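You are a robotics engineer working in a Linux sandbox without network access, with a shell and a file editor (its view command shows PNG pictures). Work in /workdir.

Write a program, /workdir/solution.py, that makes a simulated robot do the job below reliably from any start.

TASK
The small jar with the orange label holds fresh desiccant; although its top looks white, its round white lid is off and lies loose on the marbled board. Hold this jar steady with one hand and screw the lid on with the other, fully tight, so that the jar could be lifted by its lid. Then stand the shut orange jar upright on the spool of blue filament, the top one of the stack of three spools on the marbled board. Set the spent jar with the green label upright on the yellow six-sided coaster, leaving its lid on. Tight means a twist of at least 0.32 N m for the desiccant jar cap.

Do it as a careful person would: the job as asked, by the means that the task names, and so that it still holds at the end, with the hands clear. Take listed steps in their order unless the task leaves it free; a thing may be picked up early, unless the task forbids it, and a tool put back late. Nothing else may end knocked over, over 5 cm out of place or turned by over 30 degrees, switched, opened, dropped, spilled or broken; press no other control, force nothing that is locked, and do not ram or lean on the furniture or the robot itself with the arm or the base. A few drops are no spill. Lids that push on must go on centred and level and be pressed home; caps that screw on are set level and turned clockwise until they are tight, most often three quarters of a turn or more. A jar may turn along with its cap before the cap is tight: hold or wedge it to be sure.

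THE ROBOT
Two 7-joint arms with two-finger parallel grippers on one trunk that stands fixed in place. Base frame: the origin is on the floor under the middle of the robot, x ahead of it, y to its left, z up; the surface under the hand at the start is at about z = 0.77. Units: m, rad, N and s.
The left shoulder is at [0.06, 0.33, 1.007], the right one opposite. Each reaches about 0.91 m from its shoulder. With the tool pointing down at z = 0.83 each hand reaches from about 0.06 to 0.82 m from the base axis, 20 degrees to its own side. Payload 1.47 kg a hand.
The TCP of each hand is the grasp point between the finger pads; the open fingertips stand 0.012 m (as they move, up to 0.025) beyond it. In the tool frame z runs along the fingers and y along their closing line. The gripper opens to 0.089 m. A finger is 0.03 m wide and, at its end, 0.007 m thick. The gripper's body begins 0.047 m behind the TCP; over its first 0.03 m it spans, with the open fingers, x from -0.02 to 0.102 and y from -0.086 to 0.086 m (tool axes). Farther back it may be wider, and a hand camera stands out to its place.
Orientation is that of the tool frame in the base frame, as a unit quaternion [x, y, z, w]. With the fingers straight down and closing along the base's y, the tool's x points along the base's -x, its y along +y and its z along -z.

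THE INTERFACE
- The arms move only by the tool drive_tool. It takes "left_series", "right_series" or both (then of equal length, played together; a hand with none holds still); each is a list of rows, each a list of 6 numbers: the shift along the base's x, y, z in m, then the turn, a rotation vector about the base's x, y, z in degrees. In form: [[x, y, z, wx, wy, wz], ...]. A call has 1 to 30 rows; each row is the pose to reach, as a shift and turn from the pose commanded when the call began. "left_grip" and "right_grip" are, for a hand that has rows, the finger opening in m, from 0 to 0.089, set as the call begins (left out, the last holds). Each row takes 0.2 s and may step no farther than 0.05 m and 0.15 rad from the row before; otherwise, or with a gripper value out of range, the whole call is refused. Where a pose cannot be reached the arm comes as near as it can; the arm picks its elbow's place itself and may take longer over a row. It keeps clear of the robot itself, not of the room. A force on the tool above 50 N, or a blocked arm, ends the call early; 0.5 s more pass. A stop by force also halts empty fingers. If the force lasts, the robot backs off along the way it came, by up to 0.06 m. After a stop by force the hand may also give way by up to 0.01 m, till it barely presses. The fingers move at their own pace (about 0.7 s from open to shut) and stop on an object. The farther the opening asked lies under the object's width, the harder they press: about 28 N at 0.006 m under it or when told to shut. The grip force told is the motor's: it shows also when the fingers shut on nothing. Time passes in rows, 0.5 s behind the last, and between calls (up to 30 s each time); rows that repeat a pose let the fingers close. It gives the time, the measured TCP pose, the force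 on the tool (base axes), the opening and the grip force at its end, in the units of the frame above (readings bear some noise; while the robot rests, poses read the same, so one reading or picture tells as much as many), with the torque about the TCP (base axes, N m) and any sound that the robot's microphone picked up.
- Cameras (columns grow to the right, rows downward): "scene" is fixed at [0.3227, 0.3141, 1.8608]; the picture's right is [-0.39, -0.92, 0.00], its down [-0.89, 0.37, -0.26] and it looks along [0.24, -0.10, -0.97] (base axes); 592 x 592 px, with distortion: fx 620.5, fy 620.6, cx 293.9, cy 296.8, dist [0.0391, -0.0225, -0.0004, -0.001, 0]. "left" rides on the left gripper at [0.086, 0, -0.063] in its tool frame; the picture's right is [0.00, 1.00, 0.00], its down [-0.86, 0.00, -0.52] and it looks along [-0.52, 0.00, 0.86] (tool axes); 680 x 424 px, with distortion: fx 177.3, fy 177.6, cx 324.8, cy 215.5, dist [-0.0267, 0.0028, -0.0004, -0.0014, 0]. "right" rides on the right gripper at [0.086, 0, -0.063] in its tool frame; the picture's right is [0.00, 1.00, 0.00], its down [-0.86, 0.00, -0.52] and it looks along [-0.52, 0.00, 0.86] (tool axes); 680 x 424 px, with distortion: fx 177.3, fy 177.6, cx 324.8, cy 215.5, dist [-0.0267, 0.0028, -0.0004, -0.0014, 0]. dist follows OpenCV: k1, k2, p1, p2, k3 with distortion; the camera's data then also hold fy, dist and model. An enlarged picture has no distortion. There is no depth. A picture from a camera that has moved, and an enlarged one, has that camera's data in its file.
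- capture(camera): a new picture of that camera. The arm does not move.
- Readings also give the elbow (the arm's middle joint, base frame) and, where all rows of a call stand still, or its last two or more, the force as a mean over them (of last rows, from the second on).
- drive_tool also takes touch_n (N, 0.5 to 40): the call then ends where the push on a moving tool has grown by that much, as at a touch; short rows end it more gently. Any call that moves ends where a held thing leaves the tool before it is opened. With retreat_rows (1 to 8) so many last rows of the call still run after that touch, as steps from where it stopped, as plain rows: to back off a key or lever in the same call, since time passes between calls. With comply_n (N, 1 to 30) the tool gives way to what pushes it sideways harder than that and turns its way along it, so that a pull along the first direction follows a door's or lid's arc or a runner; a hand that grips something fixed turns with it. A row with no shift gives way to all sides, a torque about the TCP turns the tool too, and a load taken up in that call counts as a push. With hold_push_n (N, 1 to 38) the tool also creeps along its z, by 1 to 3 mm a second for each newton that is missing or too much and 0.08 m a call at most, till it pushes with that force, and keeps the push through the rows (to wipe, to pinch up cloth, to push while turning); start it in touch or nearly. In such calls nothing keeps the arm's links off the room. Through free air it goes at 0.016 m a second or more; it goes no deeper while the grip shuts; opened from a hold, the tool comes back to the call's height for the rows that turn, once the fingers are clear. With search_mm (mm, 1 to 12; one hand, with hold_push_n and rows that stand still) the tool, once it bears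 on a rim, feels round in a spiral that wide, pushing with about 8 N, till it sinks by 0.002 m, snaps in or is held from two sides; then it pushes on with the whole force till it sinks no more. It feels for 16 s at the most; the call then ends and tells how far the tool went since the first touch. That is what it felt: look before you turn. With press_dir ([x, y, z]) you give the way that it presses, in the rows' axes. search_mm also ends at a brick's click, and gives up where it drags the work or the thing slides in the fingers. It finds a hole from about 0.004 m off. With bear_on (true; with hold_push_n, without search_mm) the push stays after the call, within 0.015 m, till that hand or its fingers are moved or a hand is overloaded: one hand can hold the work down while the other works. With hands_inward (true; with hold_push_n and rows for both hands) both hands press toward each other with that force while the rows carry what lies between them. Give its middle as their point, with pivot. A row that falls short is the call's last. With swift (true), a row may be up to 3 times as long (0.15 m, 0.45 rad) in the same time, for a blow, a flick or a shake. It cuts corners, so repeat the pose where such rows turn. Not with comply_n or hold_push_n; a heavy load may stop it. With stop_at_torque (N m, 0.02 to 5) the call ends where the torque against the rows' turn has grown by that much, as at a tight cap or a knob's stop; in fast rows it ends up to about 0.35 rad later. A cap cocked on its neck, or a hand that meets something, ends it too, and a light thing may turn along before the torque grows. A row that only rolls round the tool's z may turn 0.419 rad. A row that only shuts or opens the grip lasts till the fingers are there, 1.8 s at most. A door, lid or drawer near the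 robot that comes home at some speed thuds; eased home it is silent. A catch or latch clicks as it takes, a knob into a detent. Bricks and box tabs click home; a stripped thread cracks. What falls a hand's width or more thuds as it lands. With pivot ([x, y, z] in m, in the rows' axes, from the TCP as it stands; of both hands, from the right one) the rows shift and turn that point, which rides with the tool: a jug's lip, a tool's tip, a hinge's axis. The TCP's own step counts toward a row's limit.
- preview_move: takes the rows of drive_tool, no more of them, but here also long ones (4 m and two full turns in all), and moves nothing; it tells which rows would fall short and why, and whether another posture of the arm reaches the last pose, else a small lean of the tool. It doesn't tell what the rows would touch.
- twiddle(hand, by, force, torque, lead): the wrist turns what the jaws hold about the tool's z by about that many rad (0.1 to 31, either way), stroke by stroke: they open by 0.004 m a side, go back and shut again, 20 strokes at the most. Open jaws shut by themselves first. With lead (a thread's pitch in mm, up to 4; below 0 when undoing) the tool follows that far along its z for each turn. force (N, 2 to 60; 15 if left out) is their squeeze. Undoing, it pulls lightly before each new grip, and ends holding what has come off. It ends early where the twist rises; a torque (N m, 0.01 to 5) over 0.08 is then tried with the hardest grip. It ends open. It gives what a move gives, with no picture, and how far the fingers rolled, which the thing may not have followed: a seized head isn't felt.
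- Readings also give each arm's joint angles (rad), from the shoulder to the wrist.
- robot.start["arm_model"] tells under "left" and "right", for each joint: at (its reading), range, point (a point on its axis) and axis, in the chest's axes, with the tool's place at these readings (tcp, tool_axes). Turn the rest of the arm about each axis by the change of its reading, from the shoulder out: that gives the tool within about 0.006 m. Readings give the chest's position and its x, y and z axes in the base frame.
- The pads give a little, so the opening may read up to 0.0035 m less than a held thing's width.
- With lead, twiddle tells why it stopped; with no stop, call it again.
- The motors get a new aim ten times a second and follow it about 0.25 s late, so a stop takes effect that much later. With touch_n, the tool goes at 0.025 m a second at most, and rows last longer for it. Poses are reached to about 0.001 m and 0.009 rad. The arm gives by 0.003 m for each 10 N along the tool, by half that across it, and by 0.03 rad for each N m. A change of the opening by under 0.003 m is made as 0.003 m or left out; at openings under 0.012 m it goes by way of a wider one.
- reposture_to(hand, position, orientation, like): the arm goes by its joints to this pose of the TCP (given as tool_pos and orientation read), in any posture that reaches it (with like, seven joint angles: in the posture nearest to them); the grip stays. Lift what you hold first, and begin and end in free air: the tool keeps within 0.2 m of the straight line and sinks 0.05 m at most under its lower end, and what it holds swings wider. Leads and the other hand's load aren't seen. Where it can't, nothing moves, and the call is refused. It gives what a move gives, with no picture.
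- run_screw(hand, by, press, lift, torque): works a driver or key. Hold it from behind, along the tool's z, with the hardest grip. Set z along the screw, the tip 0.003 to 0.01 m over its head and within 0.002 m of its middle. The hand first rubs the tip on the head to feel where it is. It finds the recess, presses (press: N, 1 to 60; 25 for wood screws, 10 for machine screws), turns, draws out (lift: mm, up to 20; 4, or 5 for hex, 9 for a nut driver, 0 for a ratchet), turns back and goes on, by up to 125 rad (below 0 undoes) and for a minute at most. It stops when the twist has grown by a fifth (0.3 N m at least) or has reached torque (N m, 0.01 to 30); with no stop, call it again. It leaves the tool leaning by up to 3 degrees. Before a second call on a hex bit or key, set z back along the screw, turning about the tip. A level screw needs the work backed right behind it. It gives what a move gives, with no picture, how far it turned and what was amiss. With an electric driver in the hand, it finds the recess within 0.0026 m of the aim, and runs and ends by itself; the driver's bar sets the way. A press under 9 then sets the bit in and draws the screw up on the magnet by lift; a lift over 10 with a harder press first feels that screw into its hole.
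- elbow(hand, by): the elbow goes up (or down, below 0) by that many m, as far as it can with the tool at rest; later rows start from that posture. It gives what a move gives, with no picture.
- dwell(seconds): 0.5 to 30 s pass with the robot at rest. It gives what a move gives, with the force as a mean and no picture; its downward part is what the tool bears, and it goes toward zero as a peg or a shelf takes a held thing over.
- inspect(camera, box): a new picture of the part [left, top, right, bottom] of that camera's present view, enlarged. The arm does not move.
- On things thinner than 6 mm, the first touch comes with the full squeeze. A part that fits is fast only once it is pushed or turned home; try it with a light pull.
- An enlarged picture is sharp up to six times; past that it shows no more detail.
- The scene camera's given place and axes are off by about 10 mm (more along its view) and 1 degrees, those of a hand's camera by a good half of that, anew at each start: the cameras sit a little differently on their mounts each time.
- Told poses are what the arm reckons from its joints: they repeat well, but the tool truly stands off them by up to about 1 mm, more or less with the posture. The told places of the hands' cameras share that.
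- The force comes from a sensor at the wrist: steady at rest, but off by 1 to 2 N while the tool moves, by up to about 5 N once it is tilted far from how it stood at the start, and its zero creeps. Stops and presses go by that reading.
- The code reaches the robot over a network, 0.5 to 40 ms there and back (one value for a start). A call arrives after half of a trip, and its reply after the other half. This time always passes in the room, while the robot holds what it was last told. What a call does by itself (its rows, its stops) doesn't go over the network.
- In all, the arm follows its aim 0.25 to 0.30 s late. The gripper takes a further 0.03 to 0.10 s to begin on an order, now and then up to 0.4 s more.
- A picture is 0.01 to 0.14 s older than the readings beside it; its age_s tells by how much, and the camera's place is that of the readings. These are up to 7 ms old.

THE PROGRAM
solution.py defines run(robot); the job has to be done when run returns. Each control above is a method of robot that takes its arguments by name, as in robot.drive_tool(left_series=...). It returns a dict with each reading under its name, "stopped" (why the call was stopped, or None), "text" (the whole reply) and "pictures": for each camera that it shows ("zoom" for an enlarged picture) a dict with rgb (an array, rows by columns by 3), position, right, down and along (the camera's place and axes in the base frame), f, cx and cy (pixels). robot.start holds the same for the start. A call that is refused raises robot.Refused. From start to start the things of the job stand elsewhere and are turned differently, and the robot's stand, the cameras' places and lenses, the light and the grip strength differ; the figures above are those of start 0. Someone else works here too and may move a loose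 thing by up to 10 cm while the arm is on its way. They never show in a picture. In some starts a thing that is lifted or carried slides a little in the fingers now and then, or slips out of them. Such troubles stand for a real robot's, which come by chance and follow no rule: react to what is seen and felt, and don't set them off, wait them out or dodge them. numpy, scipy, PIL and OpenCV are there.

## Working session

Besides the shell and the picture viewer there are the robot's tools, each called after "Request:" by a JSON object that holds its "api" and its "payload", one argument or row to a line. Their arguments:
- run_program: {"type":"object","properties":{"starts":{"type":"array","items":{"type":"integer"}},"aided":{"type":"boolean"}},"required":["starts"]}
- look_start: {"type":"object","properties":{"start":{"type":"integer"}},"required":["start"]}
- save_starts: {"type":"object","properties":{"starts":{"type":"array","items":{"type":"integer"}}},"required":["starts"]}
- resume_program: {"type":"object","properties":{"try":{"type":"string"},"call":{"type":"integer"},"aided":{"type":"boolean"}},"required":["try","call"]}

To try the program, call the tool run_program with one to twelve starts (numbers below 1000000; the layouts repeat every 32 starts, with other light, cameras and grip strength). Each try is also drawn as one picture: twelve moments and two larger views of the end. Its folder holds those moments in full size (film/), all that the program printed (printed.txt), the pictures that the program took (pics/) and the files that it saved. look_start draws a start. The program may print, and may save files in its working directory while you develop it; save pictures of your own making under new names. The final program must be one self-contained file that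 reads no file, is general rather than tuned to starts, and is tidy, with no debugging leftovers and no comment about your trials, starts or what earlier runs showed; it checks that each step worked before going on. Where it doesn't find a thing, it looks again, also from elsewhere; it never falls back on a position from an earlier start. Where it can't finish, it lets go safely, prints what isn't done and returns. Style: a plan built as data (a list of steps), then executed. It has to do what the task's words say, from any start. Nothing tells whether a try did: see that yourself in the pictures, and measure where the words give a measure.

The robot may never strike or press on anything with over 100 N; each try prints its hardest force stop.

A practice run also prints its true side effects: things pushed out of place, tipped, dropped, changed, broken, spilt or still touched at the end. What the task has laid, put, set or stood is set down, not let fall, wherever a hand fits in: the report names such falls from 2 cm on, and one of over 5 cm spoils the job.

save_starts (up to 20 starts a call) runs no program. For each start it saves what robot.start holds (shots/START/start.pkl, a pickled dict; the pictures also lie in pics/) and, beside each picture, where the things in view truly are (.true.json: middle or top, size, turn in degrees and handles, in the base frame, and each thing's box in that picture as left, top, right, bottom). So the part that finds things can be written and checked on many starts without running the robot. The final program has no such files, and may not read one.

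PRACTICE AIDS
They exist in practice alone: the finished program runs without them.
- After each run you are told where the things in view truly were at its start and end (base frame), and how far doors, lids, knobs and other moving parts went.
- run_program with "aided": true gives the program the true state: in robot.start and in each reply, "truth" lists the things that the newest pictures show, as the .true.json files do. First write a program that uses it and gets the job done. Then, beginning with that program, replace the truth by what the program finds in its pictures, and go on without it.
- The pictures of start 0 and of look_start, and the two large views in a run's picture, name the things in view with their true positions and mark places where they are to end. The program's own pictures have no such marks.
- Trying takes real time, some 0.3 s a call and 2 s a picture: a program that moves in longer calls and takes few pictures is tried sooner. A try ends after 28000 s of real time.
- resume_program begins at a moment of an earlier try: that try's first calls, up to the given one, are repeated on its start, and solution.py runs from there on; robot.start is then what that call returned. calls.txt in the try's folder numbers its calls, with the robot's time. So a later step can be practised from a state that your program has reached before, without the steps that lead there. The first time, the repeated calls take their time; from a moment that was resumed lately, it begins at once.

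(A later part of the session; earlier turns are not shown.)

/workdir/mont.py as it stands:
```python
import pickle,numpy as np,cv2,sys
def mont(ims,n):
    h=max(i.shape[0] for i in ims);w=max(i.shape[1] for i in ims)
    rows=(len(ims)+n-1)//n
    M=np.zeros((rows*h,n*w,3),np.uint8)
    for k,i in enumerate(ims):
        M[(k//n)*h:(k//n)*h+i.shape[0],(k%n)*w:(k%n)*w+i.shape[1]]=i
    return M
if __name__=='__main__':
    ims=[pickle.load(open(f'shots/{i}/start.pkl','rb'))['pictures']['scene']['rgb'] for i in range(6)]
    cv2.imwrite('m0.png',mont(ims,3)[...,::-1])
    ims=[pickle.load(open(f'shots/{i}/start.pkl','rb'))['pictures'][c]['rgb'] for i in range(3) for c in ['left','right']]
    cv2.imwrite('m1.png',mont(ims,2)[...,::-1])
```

View /workdir/m0.png

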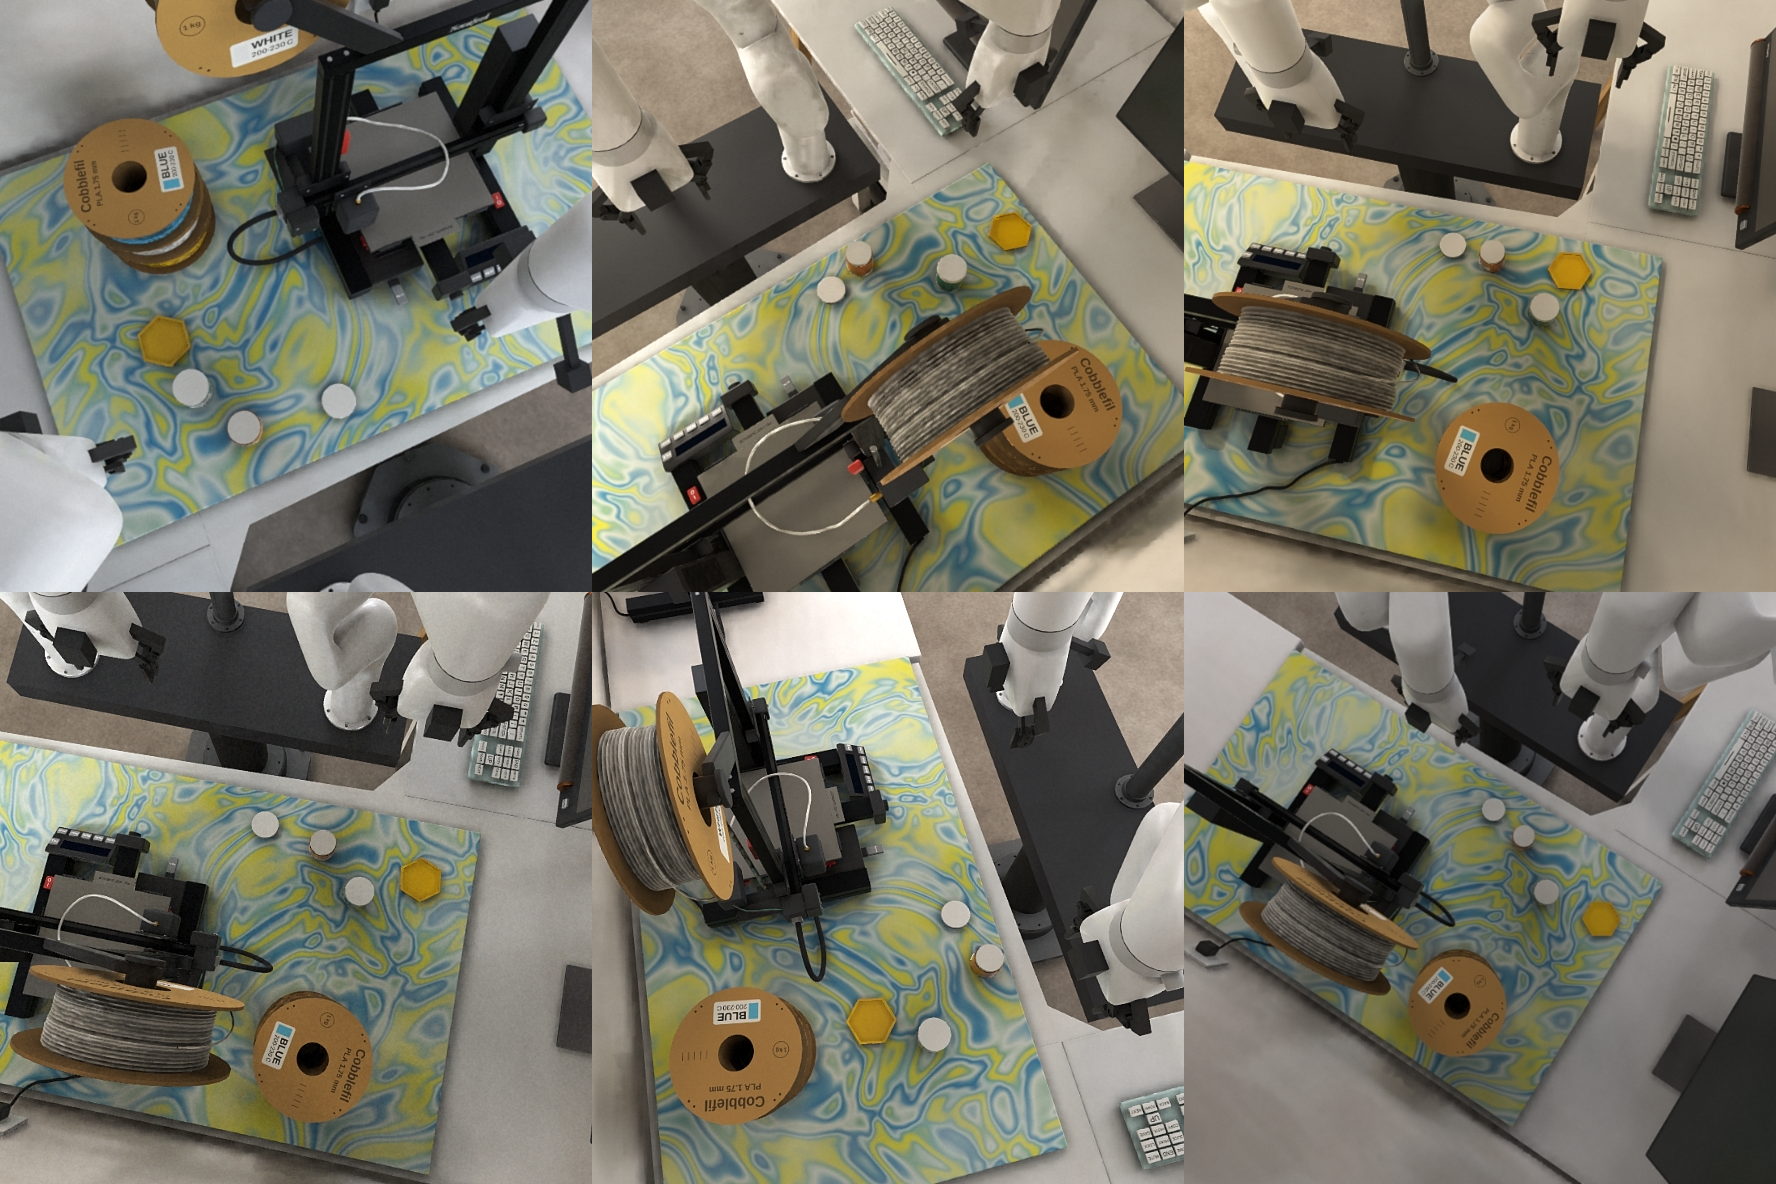

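View /workdir/m1.png

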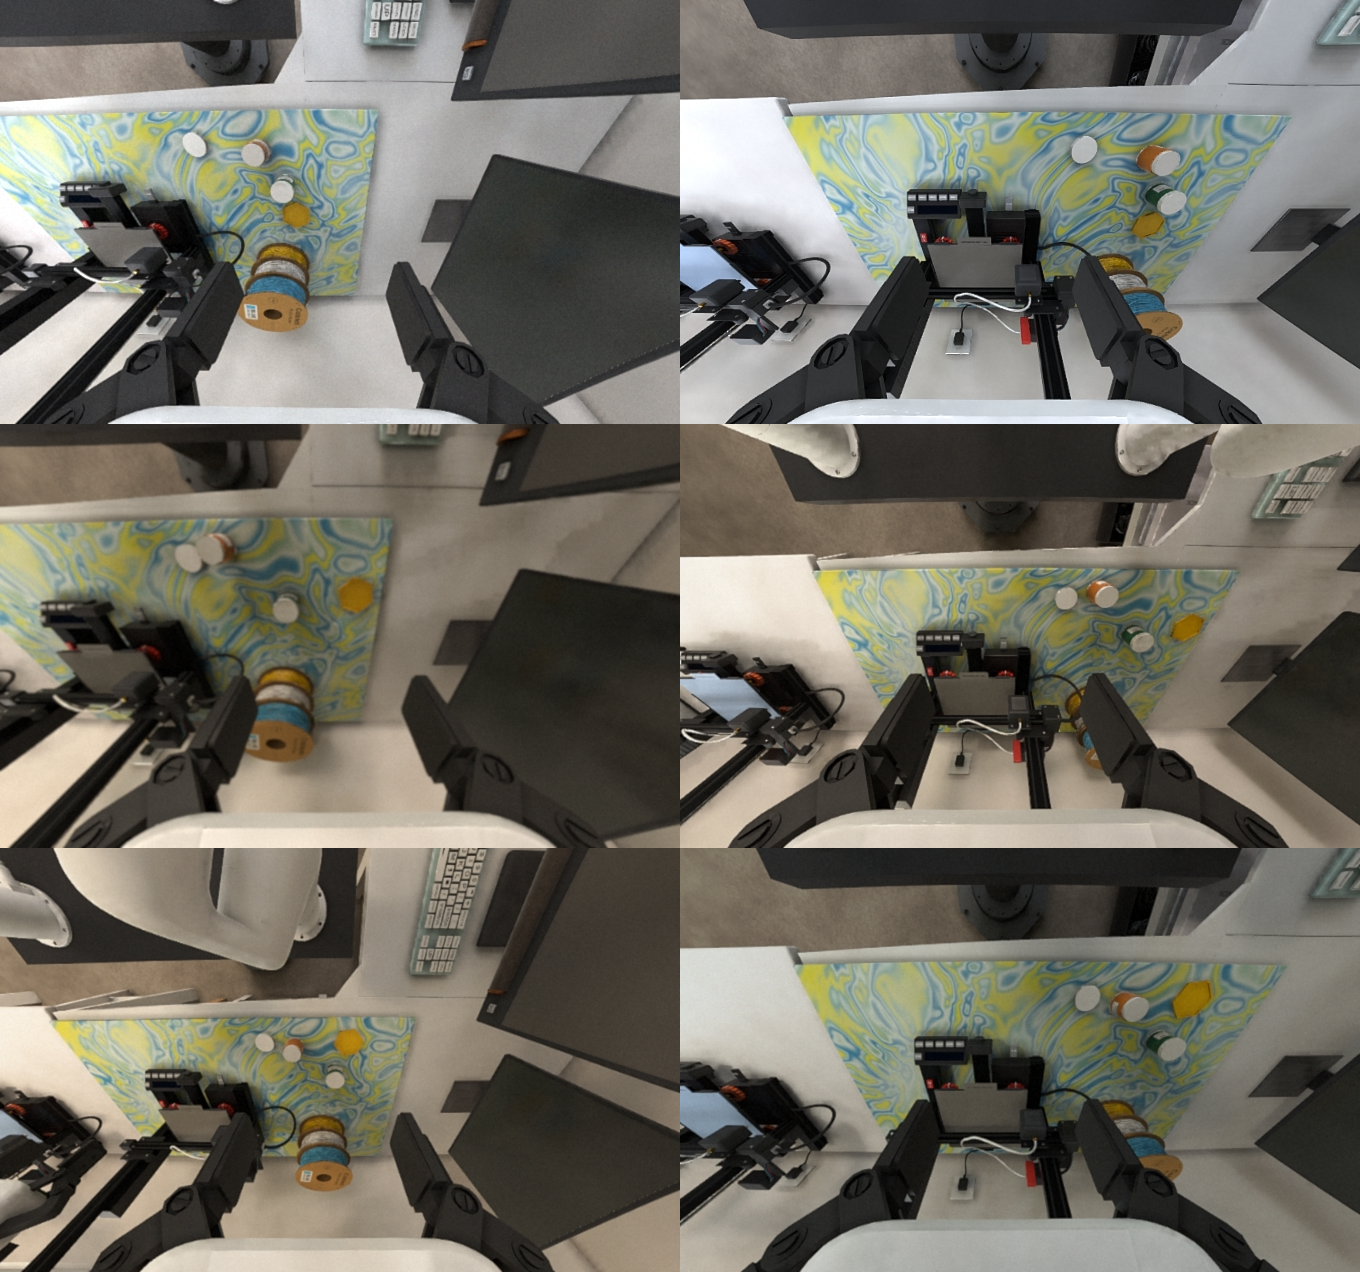

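```bash
mkdir -p /workdir/dev; cd /workdir; cat > dev/base.py <<'E'
import numpy as np, cv2, pickle, time
from scipy.spatial.transform import Rotation as Rot

def tool_rot(yaw, tilt=0.0, roll=0.0):
    """yaw: heading; tilt: lean of tool z from straight down toward heading; roll about the tool z"""
    return Rot.from_euler('z', yaw, degrees=True)*Rot.from_euler('y', 180-tilt, degrees=True)*Rot.from_euler('z', roll, degrees=True)

class Bot:
    def __init__(s, robot):
        s.r=robot; s.last=robot.start; s.n=0
    def pose(s,h):
        return np.array(s.last[h+'_tool_pos']), Rot.from_quat(s.last[h+'_orientation'])
    def rows(s,h,p,R,step=0.04,ang=0.13,n=None):
        p0,R0=s.pose(h)
        d=np.array(p)-p0; w=(R*R0.inv()).as_rotvec()
        if n is None: n=max(1,int(np.ceil(max(np.linalg.norm(d)/step,np.linalg.norm(w)/ang))))
        return [list(d*k/n)+list(np.degrees(w)*k/n) for k in range(1,n+1)]
    def move(s,h,p,R,grip=None,step=0.04,ang=0.13,verbose=True,**kw):
        for it in range(5):
            rows=s.rows(h,p,R,step,ang)
            a={h+'_series':rows[:30]}
            if grip is not None: a[h+'_grip']=grip
            s.last=s.r.drive_tool(**a,**kw)
            if len(rows)<=30 or s.last['stopped']: break
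        p1,R1=s.pose(h)
        if verbose: print('move',h,np.round(p,4),'err',np.round((p1-p)*1000,1),round(np.degrees((R1*R.inv()).magnitude()),2),'stop',s.last['stopped'],'F',s.last[h+'_wrist_force'],'w',s.last[h+'_gripper_width'],'q',s.last[h+'_joint angles'])
        return s.last
    def grip(s,h,w):
        s.last=s.r.drive_tool(**{h+'_series':[[0]*6],h+'_grip':w})
        print('grip',h,w,'->',s.last[h+'_gripper_width'],s.last[h+'_finger_force'],s.last[h+'_wrist_force'],s.last[h+'_ft_torque'])
        return s.last
    def preview(s,h,p,R):
        r=s.r.preview_move(**{h+'_series':s.rows(h,p,R,n=1)})
        print('preview',h,np.round(p,3),r['text'])
        return r

def project(pic,P):
    P=np.atleast_2d(P)-pic['position']
    z=P@pic['along']; x=P@pic['right']/z; y=P@pic['down']/z
    if 'dist' in pic and pic['dist'] is not None:
        k1,k2,p1,p2,k3=pic['dist']; r2=x*x+y*y; f=1+k1*r2+k2*r2*r2+k3*r2**3
        x,y=x*f+2*p1*x*y+p2*(r2+2*x*x), y*f+p1*(r2+2*y*y)+2*p2*x*y
    return np.c_[pic['cx']+pic['f']*x,pic['cy']+pic.get('fy',pic['f'])*y]
E
cat > dev/e1.py <<'E'
def run(robot):
    b=Bot(robot)
    print(robot.start['truth'] if 'truth' in robot.start else None)
    J=np.array([0.407,0.363,0.815]); G=np.array([0.5,0.42,0.815]); L=np.array([0.39,0.2,0.792]); C=np.array([0.602,0.44,0.79]); S=np.array([0.815,0.382,0.984])
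    r=b.move('left',[0.40,0.33,0.98],tool_rot(0))
    print(r['text']); print(r.keys(), r['pictures'].keys())
    r=robot.capture(camera='left'); print(r['text']); print(r.keys(), r['pictures'].keys())
    pic=r['pictures']['left']
    def zoom(P,rad):
        u=project(pic,P)[0]
        box=[int(u[0]-rad),int(u[1]-rad),int(u[0]+rad),int(u[1]+rad)]
        r=robot.inspect(camera='left',box=box)
        z=r['pictures']['zoom']
        print(box,r['text'],{k:(v if k!='rgb' else v.shape) for k,v in z.items()})
    for P in (J,G,L,C): zoom(P,45)
    b.move('left',[0.33,0.33,0.90],tool_rot(0,20))
    pic=robot.capture(camera='left')['pictures']['left']
    zoom(J,60)
    b.move('left',[0.55,0.38,1.1],tool_rot(0,20))
    b.move('left',[0.70,0.38,1.1],tool_rot(0,35))
    pic=robot.capture(camera='left')['pictures']['left']
    zoom(S,100)
    b.move('left',[0.45,0.38,1.1],tool_rot(0,0))
    b.preview('right',[0.36,0.2,0.813],tool_rot(70,80,180))
    b.preview('right',[0.36,0.2,0.93],tool_rot(70,80,180))
    r=robot.capture(camera='scene')
    for box in ([60,100,230,270],[130,300,290,460]):
        robot.inspect(camera='scene',box=box)
E
cat dev/base.py dev/e1.py > solution.py
```

```text
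(no output)
```

Request:
{"api": "run_program", "payload": {
  "starts": [0],
  "aided": true
}}

```text
start 0: the program ran to its end; ended at 10 s after 19 calls; force stops 0; side effects: none; picture: runs/003_start0/film.png
truly, at the start (base frame, m): desiccant jar middle [0.407, 0.363, 0.815], turned -139.0 degrees; filament spool middle [0.815, 0.382, 0.951], turned -10.0 degrees; desiccant jar middle [0.5, 0.42, 0.815], turned -90.0 degrees; hexagon coaster middle [0.602, 0.44, 0.789], turned 85.0 degrees; first filament printer head middle [0.646, 0.07, 0.945], slid to 0.0 (shut 0.0, open 0.235); first filament printer feed tube middle [0.697, -0.025, 0.977]; memory stick middle [0.523, 0.03, 0.812], turned 90.0 degrees; first filament printer home button middle [0.494, -0.105, 0.821], slid to -0.0 (shut 0.0, open 0.003); first filament printer gantry middle [0.707, 0.029, 0.962], slid to -0.0004 (shut -0.012, open 0.2); first filament printer extruder lever middle [0.731, 0.065, 1.011], turned to 0.0 degrees (shut 0.0, open 40.0); first filament printer first levelling wheel middle [0.62, 0.035, 0.853], turned to 0.0 degrees (shut -90.0, open 90.0); first filament printer heat button middle [0.494, -0.131, 0.821], slid to -0.0 (shut 0.0, open 0.003); first filament printer feed button middle [0.494, -0.156, 0.821], slid to -0.0 (shut 0.0, open 0.003); desiccant jar cap middle [0.5, 0.42, 0.842], turned -90.0 degrees; first filament printer middle [0.68, -0.012, 1.098], turned -90.0 degrees; first filament printer print button middle [0.494, -0.182, 0.821], slid to -0.0 (shut 0.0, open 0.003)
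truly, at the end (base frame, m): desiccant jar middle [0.401, 0.282, 0.815], turned -140.0 degrees; filament spool middle [0.815, 0.382, 0.951], turned -10.0 degrees; desiccant jar middle [0.5, 0.42, 0.815], turned -90.0 degrees; hexagon coaster middle [0.602, 0.44, 0.789], turned 85.0 degrees; desiccant jar cap middle [0.5, 0.42, 0.842], turned -90.0 degrees; first filament printer head middle [0.646, 0.07, 0.945], slid to 0.0 (shut 0.0, open 0.235); first filament printer feed tube middle [0.697, -0.025, 0.977]; desiccant jar cap middle [0.39, 0.2, 0.792], turned -90.0 degrees; memory stick middle [0.523, 0.03, 0.812], turned 90.0 degrees; first filament printer wiring loom middle [0.678, 0.222, 0.857]; first filament printer home button middle [0.494, -0.105, 0.821], slid to -0.0 (shut 0.0, open 0.003); first filament printer gantry middle [0.707, 0.029, 0.962], slid to -0.0004 (shut -0.012, open 0.2); first filament printer extruder lever middle [0.731, 0.065, 1.011], turned to 0.0 degrees (shut 0.0, open 40.0); first filament printer first levelling wheel middle [0.62, 0.035, 0.853], turned to 0.0 degrees (shut -90.0, open 90.0); first filament printer heat button middle [0.494, -0.131, 0.821], slid to -0.0 (shut 0.0, open 0.003); first filament printer feed button middle [0.494, -0.156, 0.821], slid to -0.0 (shut 0.0, open 0.003)
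truly, parts that move: first filament printer head slides from 0 (shut) to 235 (open) mm: 0 at the start, 0 to 0 on the way, 0 at the end; first filament printer home button slides from 0 (shut) to 3 (open) mm: -0 at the start, -0 to -0 on the way, -0 at the end; first filament printer gantry slides from -12 (shut) to 200 (open) mm: -0.4 at the start, -0.4 to -0.4 on the way, -0.4 at the end; first filament printer extruder lever turns from 0 (shut) to 40 (open) degrees: 0 at the start, 0 to 0 on the way, 0 at the end; first filament printer first levelling wheel turns from -90 (shut) to 90 (open) degrees: 0 at the start, 0 to 0 on the way, 0 at the end; first filament printer heat button slides from 0 (shut) to 3 (open) mm: -0 at the start, -0 to -0 on the way, -0 at the end; first filament printer feed button slides from 0 (shut) to 3 (open) mm: -0 at the start, -0 to -0 on the way, -0 at the end; first filament printer print button slides from 0 (shut) to 3 (open) mm: -0 at the start, -0 to -0 on the way, -0 at the end
ay([0.0017, 1.    , 0.0016]), 'down': array([ 0.8555, -0.0023,  0.5177]), 'along': array([ 5.177e-01,  5.000e-04, -8.555e-01]), 'f': 828.8, 'cx': 229.9, 'cy': 346.0, 'age_s': 0.048, 'rgb': (423, 680, 3)}
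[334, 195, 424, 285] 4.65 times; it has an f, cx and cy of its own {'position': array([0.3133, 0.3297, 1.043 ]), 'right': array([0.0017, 1.    , 0.0013]), 'down': array([ 0.8555, -0.0022,  0.5178]), 'along': array([ 5.178e-01,  2.000e-04, -8.555e-01]), 'f': 824.7, 'cx': 84.2, 'cy': 96.0, 'age_s': 0.021, 'rgb': (423, 680, 3)}
[189, 125, 279, 215] 4.62 times; it has an f, cx and cy of its own {'position': array([0.3133, 0.3299, 1.043 ]), 'right': array([0.0015, 1.    , 0.001 ]), 'down': array([ 0.8554, -0.0018,  0.518 ]), 'along': array([ 0.518 , -0.    , -0.8554]), 'f': 819.7, 'cx': 765.2, 'cy': 425.4, 'age_s': 0.028, 'rgb': (423, 680, 3)}
[332, 226, 422, 316] 4.61 times; it has an f, cx and cy of its own {'position': array([0.3133, 0.3299, 1.043 ]), 'right': array([1.4e-03, 1.0e+00, 6.0e-04]), 'down': array([ 0.8553, -0.0016,  0.518 ]), 'along': array([ 5.180e-01, -2.000e-04, -8.553e-01]), 'f': 818.1, 'cx': 94.4, 'cy': -48.6, 'age_s': 0.044, 'rgb': (423, 680, 3)}
move left [0.33 0.33 0.9 ] err [0.1 0.  0.6] 0.3 stop None F [-0.1, 0.0, 0.4] w 0.0888 q [-0.349, -1.093, 0.466, 3.077, 0.6, 0.819, 2.738]
[292, 174, 412, 294] 3.49 times; it has an f, cx and cy of its own {'position': array([0.2265, 0.33  , 0.9301]), 'right': array([0.0029, 1.    , 0.    ]), 'down': array([ 0.6239, -0.0019,  0.7816]), 'along': array([ 0.7816, -0.0022, -0.6239]), 'f': 619.5, 'cx': 242.9, 'cy': 145.8, 'age_s': 0.031, 'rgb': (423, 680, 3)}
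move left [0.55 0.38 1.1 ] err [0.1 0.7 0.5] 0.32 stop None F [-0.1, -0.3, 0.2] w 0.0888 q [-0.745, -0.264, 0.548, 2.002, 0.237, 1.035, 2.862]
move left [0.7  0.38 1.1 ] err [-0.1 -0.5 -1.2] 0.5 stop None F [-0.2, 0.0, 0.2] w 0.0888 q [-0.417, 0.136, 0.349, 1.756, 0.003, 0.654, 3.06]
[226, 103, 426, 303] 2.08 times; it has an f, cx and cy of its own {'position': array([0.5929, 0.3787, 1.1021]), 'right': array([-0.0024,  1.    , -0.0019]), 'down': array([0.4079, 0.0027, 0.913 ]), 'along': array([ 0.913 ,  0.0015, -0.4079]), 'f': 368.9, 'cx': 336.5, 'cy': 238.2, 'age_s': 0.036, 'rgb': (423, 680, 3)}
move left [0.45 0.38 1.1 ] err [-0.3  0.3  0.2] 0.58 stop None F [-0.1, 0.0, -0.1] w 0.0888 q [-0.443, -0.304, 0.264, 1.96, 0.075, 1.466, 2.939]
preview right [0.36  0.2   0.813] every row is in reach
preview right [0.36 0.2  0.93] every row is in reach
```

```bash
cd /workdir; ls runs/003_start0 runs/003_start0/*/; cat runs/003_start0/calls.txt; head -c 6000 runs/003_start0/printed.txt | tail -c 3000
```

```text
runs/003_start0:
calls.txt
film
film.png
pics
printed.txt
solution.py

runs/003_start0/film/:
00_0s.png
01_0s.png
02_6s.png
03_6s.png
04_6s.png
05_6s.png
06_10s.png
07_10s.png
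08_10s.png
09_10s.png
10_10s.png
11_10s.png

runs/003_start0/pics/:
000_left.json
000_left.png
000_right.json
000_right.png
000_scene.json
000_scene.png
002_left.json
002_left.png
003_zoom.json
003_zoom.png
004_zoom.json
004_zoom.png
005_zoom.json
005_zoom.png
006_zoom.json
006_zoom.png
008_left.json
008_left.png
009_zoom.json
009_zoom.png
013_left.json
013_left.png
014_zoom.json
014_zoom.png
018_scene.json
018_scene.png
019_zoom.json
019_zoom.png
020_zoom.json
020_zoom.png
1 2.2 s drive_tool
2 2.2 s capture
3 2.3 s inspect
4 2.3 s inspect
5 2.4 s inspect
6 2.4 s inspect
7 3.6 s drive_tool
8 3.6 s capture
9 3.7 s inspect
10 5.9 s drive_tool
11 7.3 s drive_tool
12 7.3 s capture
13 7.3 s inspect
14 9.6 s drive_tool
15 9.6 s preview_move
16 9.6 s preview_move
17 9.7 s capture
18 9.7 s inspect
19 9.8 s inspect
0.291, 1.199, 2.878]
t: 2.2
left_tool_pos: [0.4001, 0.3298, 0.9797]
left_orientation: [0.0, 1.0, 0.001, 0.0]
left_wrist_force: [0.1, -0.1, -0.2]
left_ft_torque: [0.0, 0.02, 0.01]
left_gripper_width: 0.0888
left_finger_force: 0.1
left_joint angles: [-0.642, -0.539, 0.553, 2.428, 0.291, 1.199, 2.878]
left_elbow: [-0.013, 0.241, 1.2809]
right_tool_pos: [0.3911, 0.0187, 1.1539]
right_orientation: [0.0, 1.0, 0.0, 0.0]
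right_wrist_force: [-0.3, 0.0, 0.1]
right_ft_torque: [-0.01, -0.05, 0.0]
right_gripper_width: 0.0888
right_finger_force: 0.0
right_joint angles: [0.71, 0.059, 0.106, 1.433, -0.007, 1.649, -2.325]
right_elbow: [0.109, -0.28, 1.296]
left joints allow a turn about the tool's z of: [6.283, -1.047]
chest position: [-0.0, -0.0, 1.007]
chest axes: [[1.0, 0.0, 0.0], [0.0, 1.0, 0.0001], [0.0, -0.0001, 1.0]]
dict_keys(['stopped', 'text', 't', 'left_tool_pos', 'left_orientation', 'left_wrist_force', 'left_ft_torque', 'left_gripper_width', 'left_finger_force', 'left_joint angles', 'left_elbow', 'right_tool_pos', 'right_orientation', 'right_wrist_force', 'right_ft_torque', 'right_gripper_width', 'right_finger_force', 'right_joint angles', 'right_elbow', "left joints allow a turn about the tool's z of", 'chest position', 'chest axes', 'truth', 'pictures']) dict_keys([])
taken
dict_keys(['stopped', 'text', 'taken', 'truth', 'pictures']) dict_keys(['left'])
[303, 142, 393, 232] 4.67 times; it has an f, cx and cy of its own {'position': array([0.3134, 0.3296, 1.043 ]), 'right': array([0.0017, 1.    , 0.0016]), 'down': array([ 0.8555, -0.0023,  0.5177]), 'along': array([ 5.177e-01,  5.000e-04, -8.555e-01]), 'f': 828.8, 'cx': 229.9, 'cy': 346.0, 'age_s': 0.048, 'rgb': (423, 680, 3)}
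[334, 195, 424, 285] 4.65 times; it has an f, cx and cy of its own {'position': array([0.3133, 0.3297, 1.043 ]), 'right': array([0.0017, 1.    , 0.0013]), 'down': array([ 0.8555, -0.0022,  0.5178]), 'along': array([ 5.178e-01,  2.000e-04, -8.555e-01]), 'f': 824.7, 'cx': 84.2, 'cy': 96.0, 'age_s': 0.021, 'rgb': (423, 680, 3)}
[189, 125, 279, 215] 4.62 times; it has an f, cx and cy of its own {'position': array([0.3133, 0.3299, 1.043 ]), 'right': array([0.0015, 1.    , 0.001 ]), 'down': array([ 0.8554, -0.0018,  0.518 ]), 'along': array([ 0.518 , -0.    , -0.8554]), 'f': 819.7, 'cx': 765.2, 'cy': 425.4, 'age_s': 0.028, 'rgb': (423, 680, 3)}
[332, 226, 422, 316] 4.61 times; it has an f, cx and cy of its own {'position': array([0.3133, 0.3299, 1.043 ]), 'right': array([1.4e-03, 1.0e+00, 6.0e-04]), 'down': array([ 0.8553, -0.0016,  0.518 ]), 'along': array([ 5.180e-01, -2.000e-04, -8.553e-01]), 'f': 818.1, 'cx': 94.4, 'cy': -48.6, 'age_s': 0.044, 'rgb': (423, 680, 3)}
move left [0.33 0.33 0.9 ] err [0.1 0.  0.6] 0.3 stop None F [-0.1, 0.0, 0.4] w 0.0888 q [-0.349, -1.093, 0.466, 3.077, 0.6, 0.819, 2.738]
[292, 174, 412, 294] 3.49 times; it has an f, cx and cy of its own {'position': array([0.2265, 0.33  , 0.9301]), 'right': array([0.0029, 1.    , 0.    ]), 'down': array([ 0.6239, -0
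```

View /workdir/runs/003_start0/film.png

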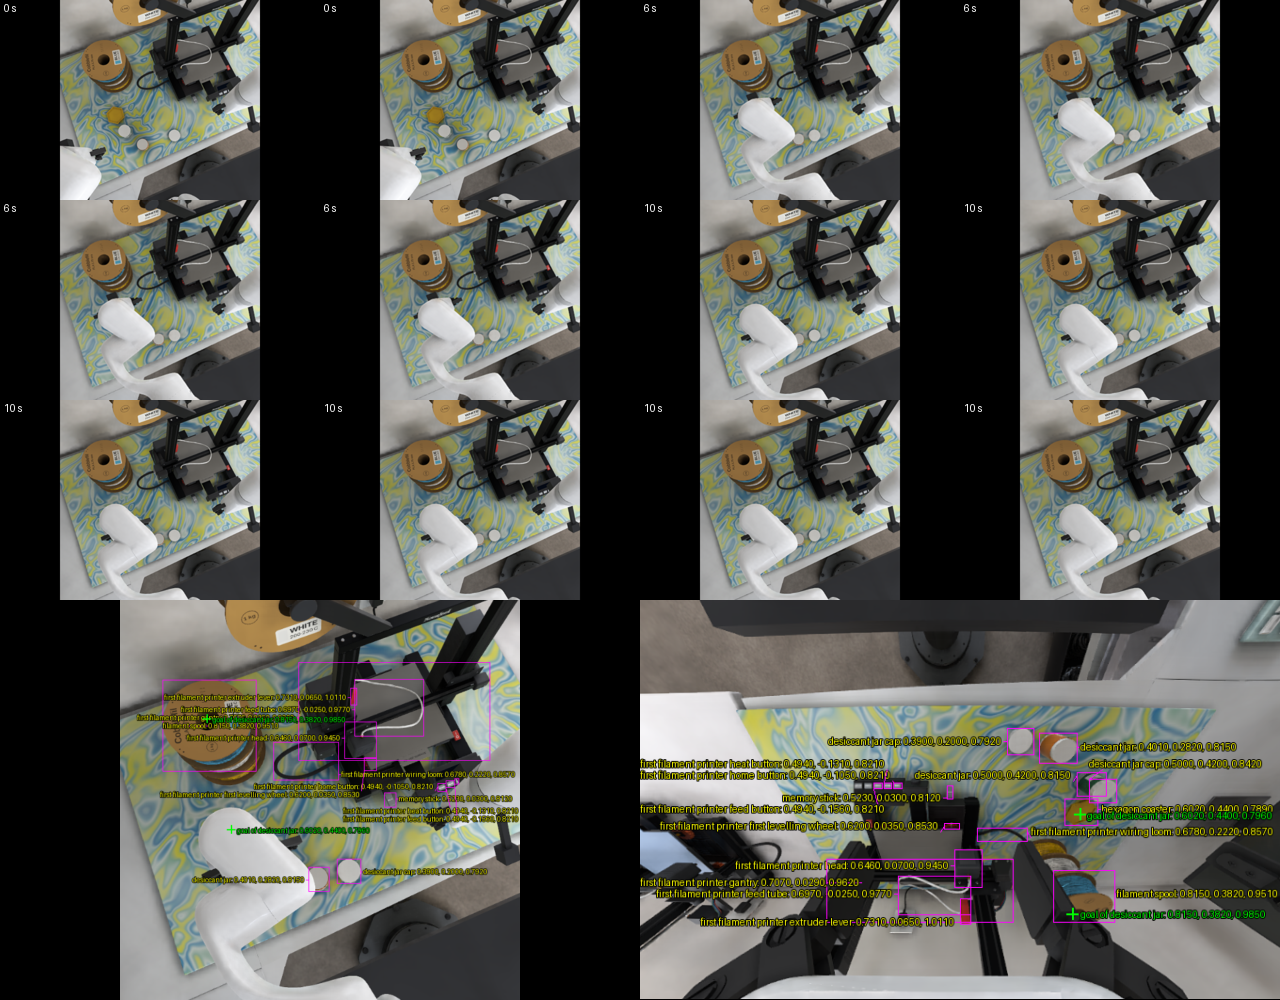

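```bash
cd /workdir; cat > mm.py <<'E'
import sys,cv2,glob
from mont import mont
# usage: mm.py out ncols files...
ims=[]
for f in sys.argv[3:]:
    im=cv2.imread(f); cv2.putText(im,f.split('/')[-1],(5,18),0,0.6,(0,0,255),2); ims.append(im)
cv2.imwrite(sys.argv[1],mont(ims,int(sys.argv[2])))
E
d=runs/003_start0/pics; python3 mm.py m0.png 3 $d/002_left.png $d/003_zoom.png $d/004_zoom.png $d/005_zoom.png $d/006_zoom.png $d/008_left.png $d/009_zoom.png $d/013_left.png $d/014_zoom.png
```

```text
(no output)
```

View /workdir/m0.png

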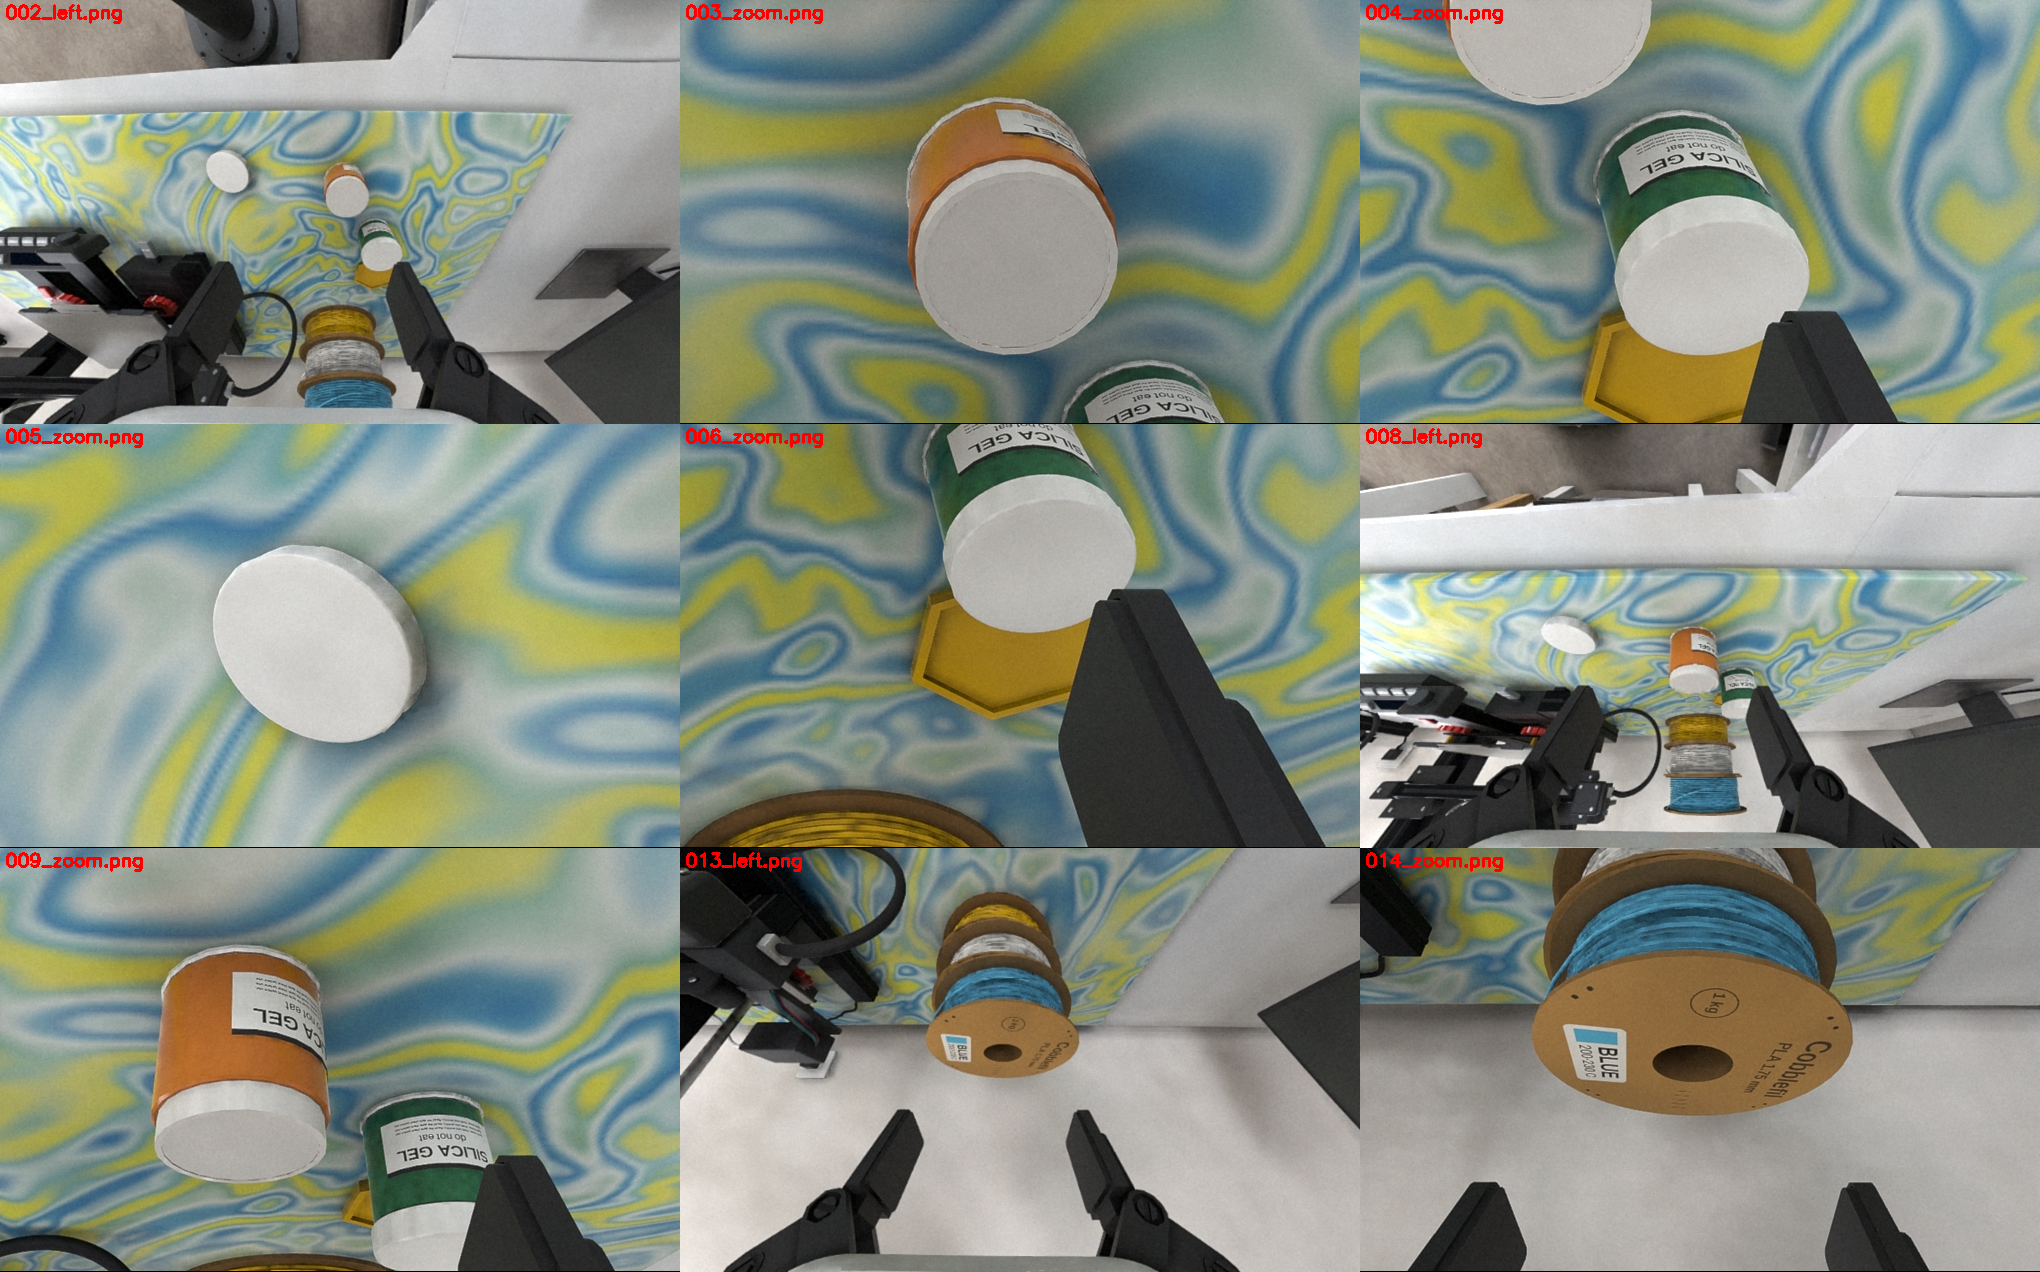

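```bash
cd /workdir; cat > dev/kin.py <<'E'
import numpy as np, pickle
from scipy.spatial.transform import Rotation as Rot
from scipy.optimize import least_squares
import sys; sys.path.insert(0,'/workdir/dev')
from base import tool_rot
S=pickle.load(open('/workdir/shots/0/start.pkl','rb'))
CH=np.array([0,0,1.007])
def fk(h,q):
    m=S['arm_model'][h]
    R=np.eye(3); t=np.zeros(3); pts=[]
    for a,p,q0,qi in zip(m['axis'],m['point'],m['at'],q):
        a=np.array(a);p=np.array(p)
        pts.append(R@p+t+CH)
        Ri=Rot.from_rotvec(a/np.linalg.norm(a)*(qi-q0)).as_matrix()
        t=R@(p-Ri@p)+t; R=R@Ri
    return R@np.array(m['tcp'])+t+CH, R@np.array(m['tool_axes']).T, np.array(pts)
def ik(h,p,R,q0,w=1e-3):
    m=S['arm_model'][h]; lo,hi=np.array(m['range']).T
    def f(q):
        a,b,_=fk(h,q)
        return np.r_[a-p,0.2*(Rot.from_matrix(b)*R.inv()).as_rotvec(),w*(q-q0)]
    r=least_squares(f,np.clip(q0,lo+1e-3,hi-1e-3),bounds=(lo,hi))
    return r.x,np.linalg.norm(r.fun[:6])
if __name__=='__main__':
    np.set_printoptions(precision=3,suppress=True,linewidth=200)
    rng=np.random.default_rng(0)
    for W,psi in (([0.39,0.2,0.813],70),([0.39,0.2,0.813],90),([0.39,0.3,0.813],80)):
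        print(W,psi)
        sol=[]
        for k in range(60):
            q0=np.array([rng.uniform(-1,2),rng.uniform(-1,1),rng.uniform(-1,1),rng.uniform(1,2.6),rng.uniform(-3,3),rng.uniform(-1,2),rng.uniform(-3,3)])
            q,e=ik('right',np.array(W),tool_rot(psi,78,180),q0)
            if e<1e-3:
                pts=fk('right',q)[2]
                sol.append((pts[5][2],q,pts[3],pts[5]))
        for s in sorted(sol,key=lambda s:-s[0])[::4]: print('  q',s[1],'elbow',s[2],'wrist',s[3])
E
python3 dev/kin.py
```

```text
[0.39, 0.2, 0.813] 70
  q [0.484 0.628 0.432 2.166 2.749 0.906 3.054] elbow [ 0.236 -0.213  1.216] wrist [ 0.319 -0.014  0.938]
  q [ 0.824  0.571  0.097  2.182  2.781  0.976 -3.054] elbow [ 0.194 -0.178  1.225] wrist [ 0.306 -0.01   0.938]
  q [0.484 0.628 0.432 2.166 2.749 0.906 3.054] elbow [ 0.236 -0.213  1.216] wrist [ 0.319 -0.014  0.938]
  q [0.484 0.628 0.432 2.166 2.749 0.906 3.054] elbow [ 0.236 -0.213  1.216] wrist [ 0.319 -0.014  0.938]
  q [ 0.986  0.568 -0.062  2.189  2.798  1.004 -2.979] elbow [ 0.174 -0.163  1.226] wrist [ 0.301 -0.008  0.938]
  q [ 1.493  0.659 -0.556  2.209  2.871  1.092 -2.722] elbow [ 0.104 -0.118  1.211] wrist [ 0.283 -0.003  0.932]
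  q [ 2.242  1.535 -1.212  2.232 -3.054  1.193 -1.818] elbow [-0.084 -0.07   0.999] wrist [0.239 0.002 0.882]
  q [ 2.242  1.536 -1.213  2.232 -3.054  1.193 -1.817] elbow [-0.084 -0.07   0.999] wrist [0.239 0.002 0.882]
  q [ 0.13   1.281  0.846  2.165 -0.394 -1.035 -0.809] elbow [ 0.343 -0.253  1.057] wrist [ 0.252 -0.018  0.813]
  q [ 1.406  1.152 -0.634  2.038 -0.203 -1.414  0.581] elbow [ 0.137 -0.054  1.088] wrist [ 0.342 -0.053  0.802]
  q [ 0.376  1.097  0.557  2.129 -0.417 -1.138 -0.461] elbow [ 0.311 -0.201  1.101] wrist [ 0.271 -0.029  0.798]
  q [ 1.059  1.005 -0.219  2.063 -0.32  -1.336  0.206] elbow [ 0.205 -0.096  1.121] wrist [ 0.317 -0.047  0.792]
  q [ 0.982  0.992 -0.131  2.07  -0.338 -1.317  0.134] elbow [ 0.218 -0.106  1.124] wrist [ 0.312 -0.045  0.791]
[0.39, 0.2, 0.813] 90
  q [-0.131  1.091  1.054  1.977  1.991  0.417  3.054] elbow [ 0.336 -0.32   1.119] wrist [ 0.396 -0.026  0.938]
  q [-0.131  1.09   1.054  1.978  1.991  0.418  3.054] elbow [ 0.335 -0.32   1.119] wrist [ 0.396 -0.026  0.938]
  q [ 0.254  0.743  0.578  2.037  2.104  0.8   -2.977] elbow [ 0.276 -0.244  1.193] wrist [ 0.377 -0.026  0.938]
  q [ 0.587  0.647  0.211  2.063  2.186  0.982 -2.858] elbow [ 0.235 -0.2    1.21 ] wrist [ 0.369 -0.026  0.936]
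  q [ 0.78   0.632  0.005  2.076  2.232  1.069 -2.797] elbow [ 0.213 -0.178  1.212] wrist [ 0.364 -0.027  0.934]
  q [ 0.95   0.638 -0.176  2.087  2.274  1.143 -2.743] elbow [ 0.193 -0.16   1.212] wrist [ 0.36  -0.027  0.933]
  q [ 1.057  0.652 -0.289  2.094  2.303  1.189 -2.707] elbow [ 0.18  -0.148  1.209] wrist [ 0.358 -0.027  0.932]
  q [-1.299 -1.196  2.04   2.171  2.771  1.629 -2.189] elbow [ 0.03  -0.046  1.092] wrist [ 0.328 -0.032  0.907]
  q [-1.008 -2.025  1.799  2.177 -2.847  1.662 -1.505] elbow [-0.034 -0.084  0.868] wrist [ 0.314 -0.042  0.859]
  q [-1.775 -1.424  2.208  1.716 -0.409 -1.658  0.879] elbow [ 0.161 -0.05   1.019] wrist [ 0.448 -0.051  0.817]
  q [ 0.91   1.097 -0.287  1.798 -0.838 -1.367  0.372] elbow [ 0.246 -0.115  1.096] wrist [ 0.418 -0.056  0.795]
  q [ 0.715  1.062 -0.054  1.827 -0.94  -1.242  0.237] elbow [ 0.274 -0.148  1.104] wrist [ 0.408 -0.057  0.792]
  q [ 0.111  1.211  0.631  1.923 -1.152 -0.788 -0.165] elbow [ 0.344 -0.267  1.07 ] wrist [ 0.377 -0.057  0.791]
  q [ 0.502  1.068  0.191  1.858 -1.029 -1.1    0.104] elbow [ 0.302 -0.186  1.103] wrist [ 0.398 -0.057  0.791]
  q [ 0.276  1.128  0.446  1.893 -1.108 -0.932 -0.042] elbow [ 0.328 -0.231  1.09 ] wrist [ 0.387 -0.057  0.79 ]
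[0.39, 0.3, 0.813] 80
  q [ 0.67   0.815  0.366  1.774  2.545  0.729 -3.054] elbow [ 0.242 -0.162  1.172] wrist [0.344 0.079 0.938]
  q [0.455 0.909 0.621 1.747 2.518 0.626 3.054] elbow [ 0.278 -0.189  1.153] wrist [0.357 0.077 0.938]
  q [0.325 1.005 0.786 1.723 2.512 0.545 2.911] elbow [ 0.301 -0.209  1.133] wrist [0.368 0.074 0.937]
  q [ 1.159  0.774 -0.189  1.818  2.636  0.905 -2.755] elbow [ 0.166 -0.112  1.18 ] wrist [0.322 0.082 0.933]
  q [ 1.318  0.804 -0.366  1.83   2.675  0.957 -2.659] elbow [ 0.14  -0.098  1.175] wrist [0.316 0.082 0.93 ]
  q [ 1.701  0.997 -0.8    1.861  2.815  1.088 -2.367] elbow [ 0.063 -0.061  1.135] wrist [0.298 0.083 0.917]
  q [-1.137 -1.428  1.965  1.885  3.054  1.191 -1.94 ] elbow [-0.019 -0.044  1.029] wrist [0.279 0.08  0.891]
  q [ 2.111  1.764 -1.349  1.885 -3.054  1.191 -1.647] elbow [-0.043 -0.059  0.939] wrist [0.274 0.077 0.87 ]
  q [ 2.111  1.764 -1.348  1.885 -3.054  1.191 -1.648] elbow [-0.043 -0.059  0.939] wrist [0.274 0.077 0.87 ]
  q [-0.043  1.878  1.423  1.556 -3.054  0.172  1.204] elbow [ 0.339 -0.29   0.911] wrist [0.417 0.044 0.838]
  q [ 1.38   1.318 -0.722  1.582 -0.329 -1.251  0.774] elbow [ 0.15  -0.048  1.042] wrist [0.398 0.042 0.811]
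  q [ 0.292  1.365  0.845  1.791 -0.568 -0.733 -0.642] elbow [ 0.33  -0.208  1.033] wrist [0.301 0.058 0.805]
  q [ 0.46   1.236  0.595  1.742 -0.625 -0.837 -0.331] elbow [ 0.308 -0.174  1.062] wrist [0.321 0.052 0.794]
  q [ 0.558  1.188  0.459  1.719 -0.63  -0.891 -0.192] elbow [ 0.293 -0.157  1.073] wrist [0.331 0.049 0.791]
  q [ 0.622  1.165  0.372  1.706 -0.626 -0.924 -0.111] elbow [ 0.283 -0.146  1.078] wrist [0.337 0.048 0.791]
```

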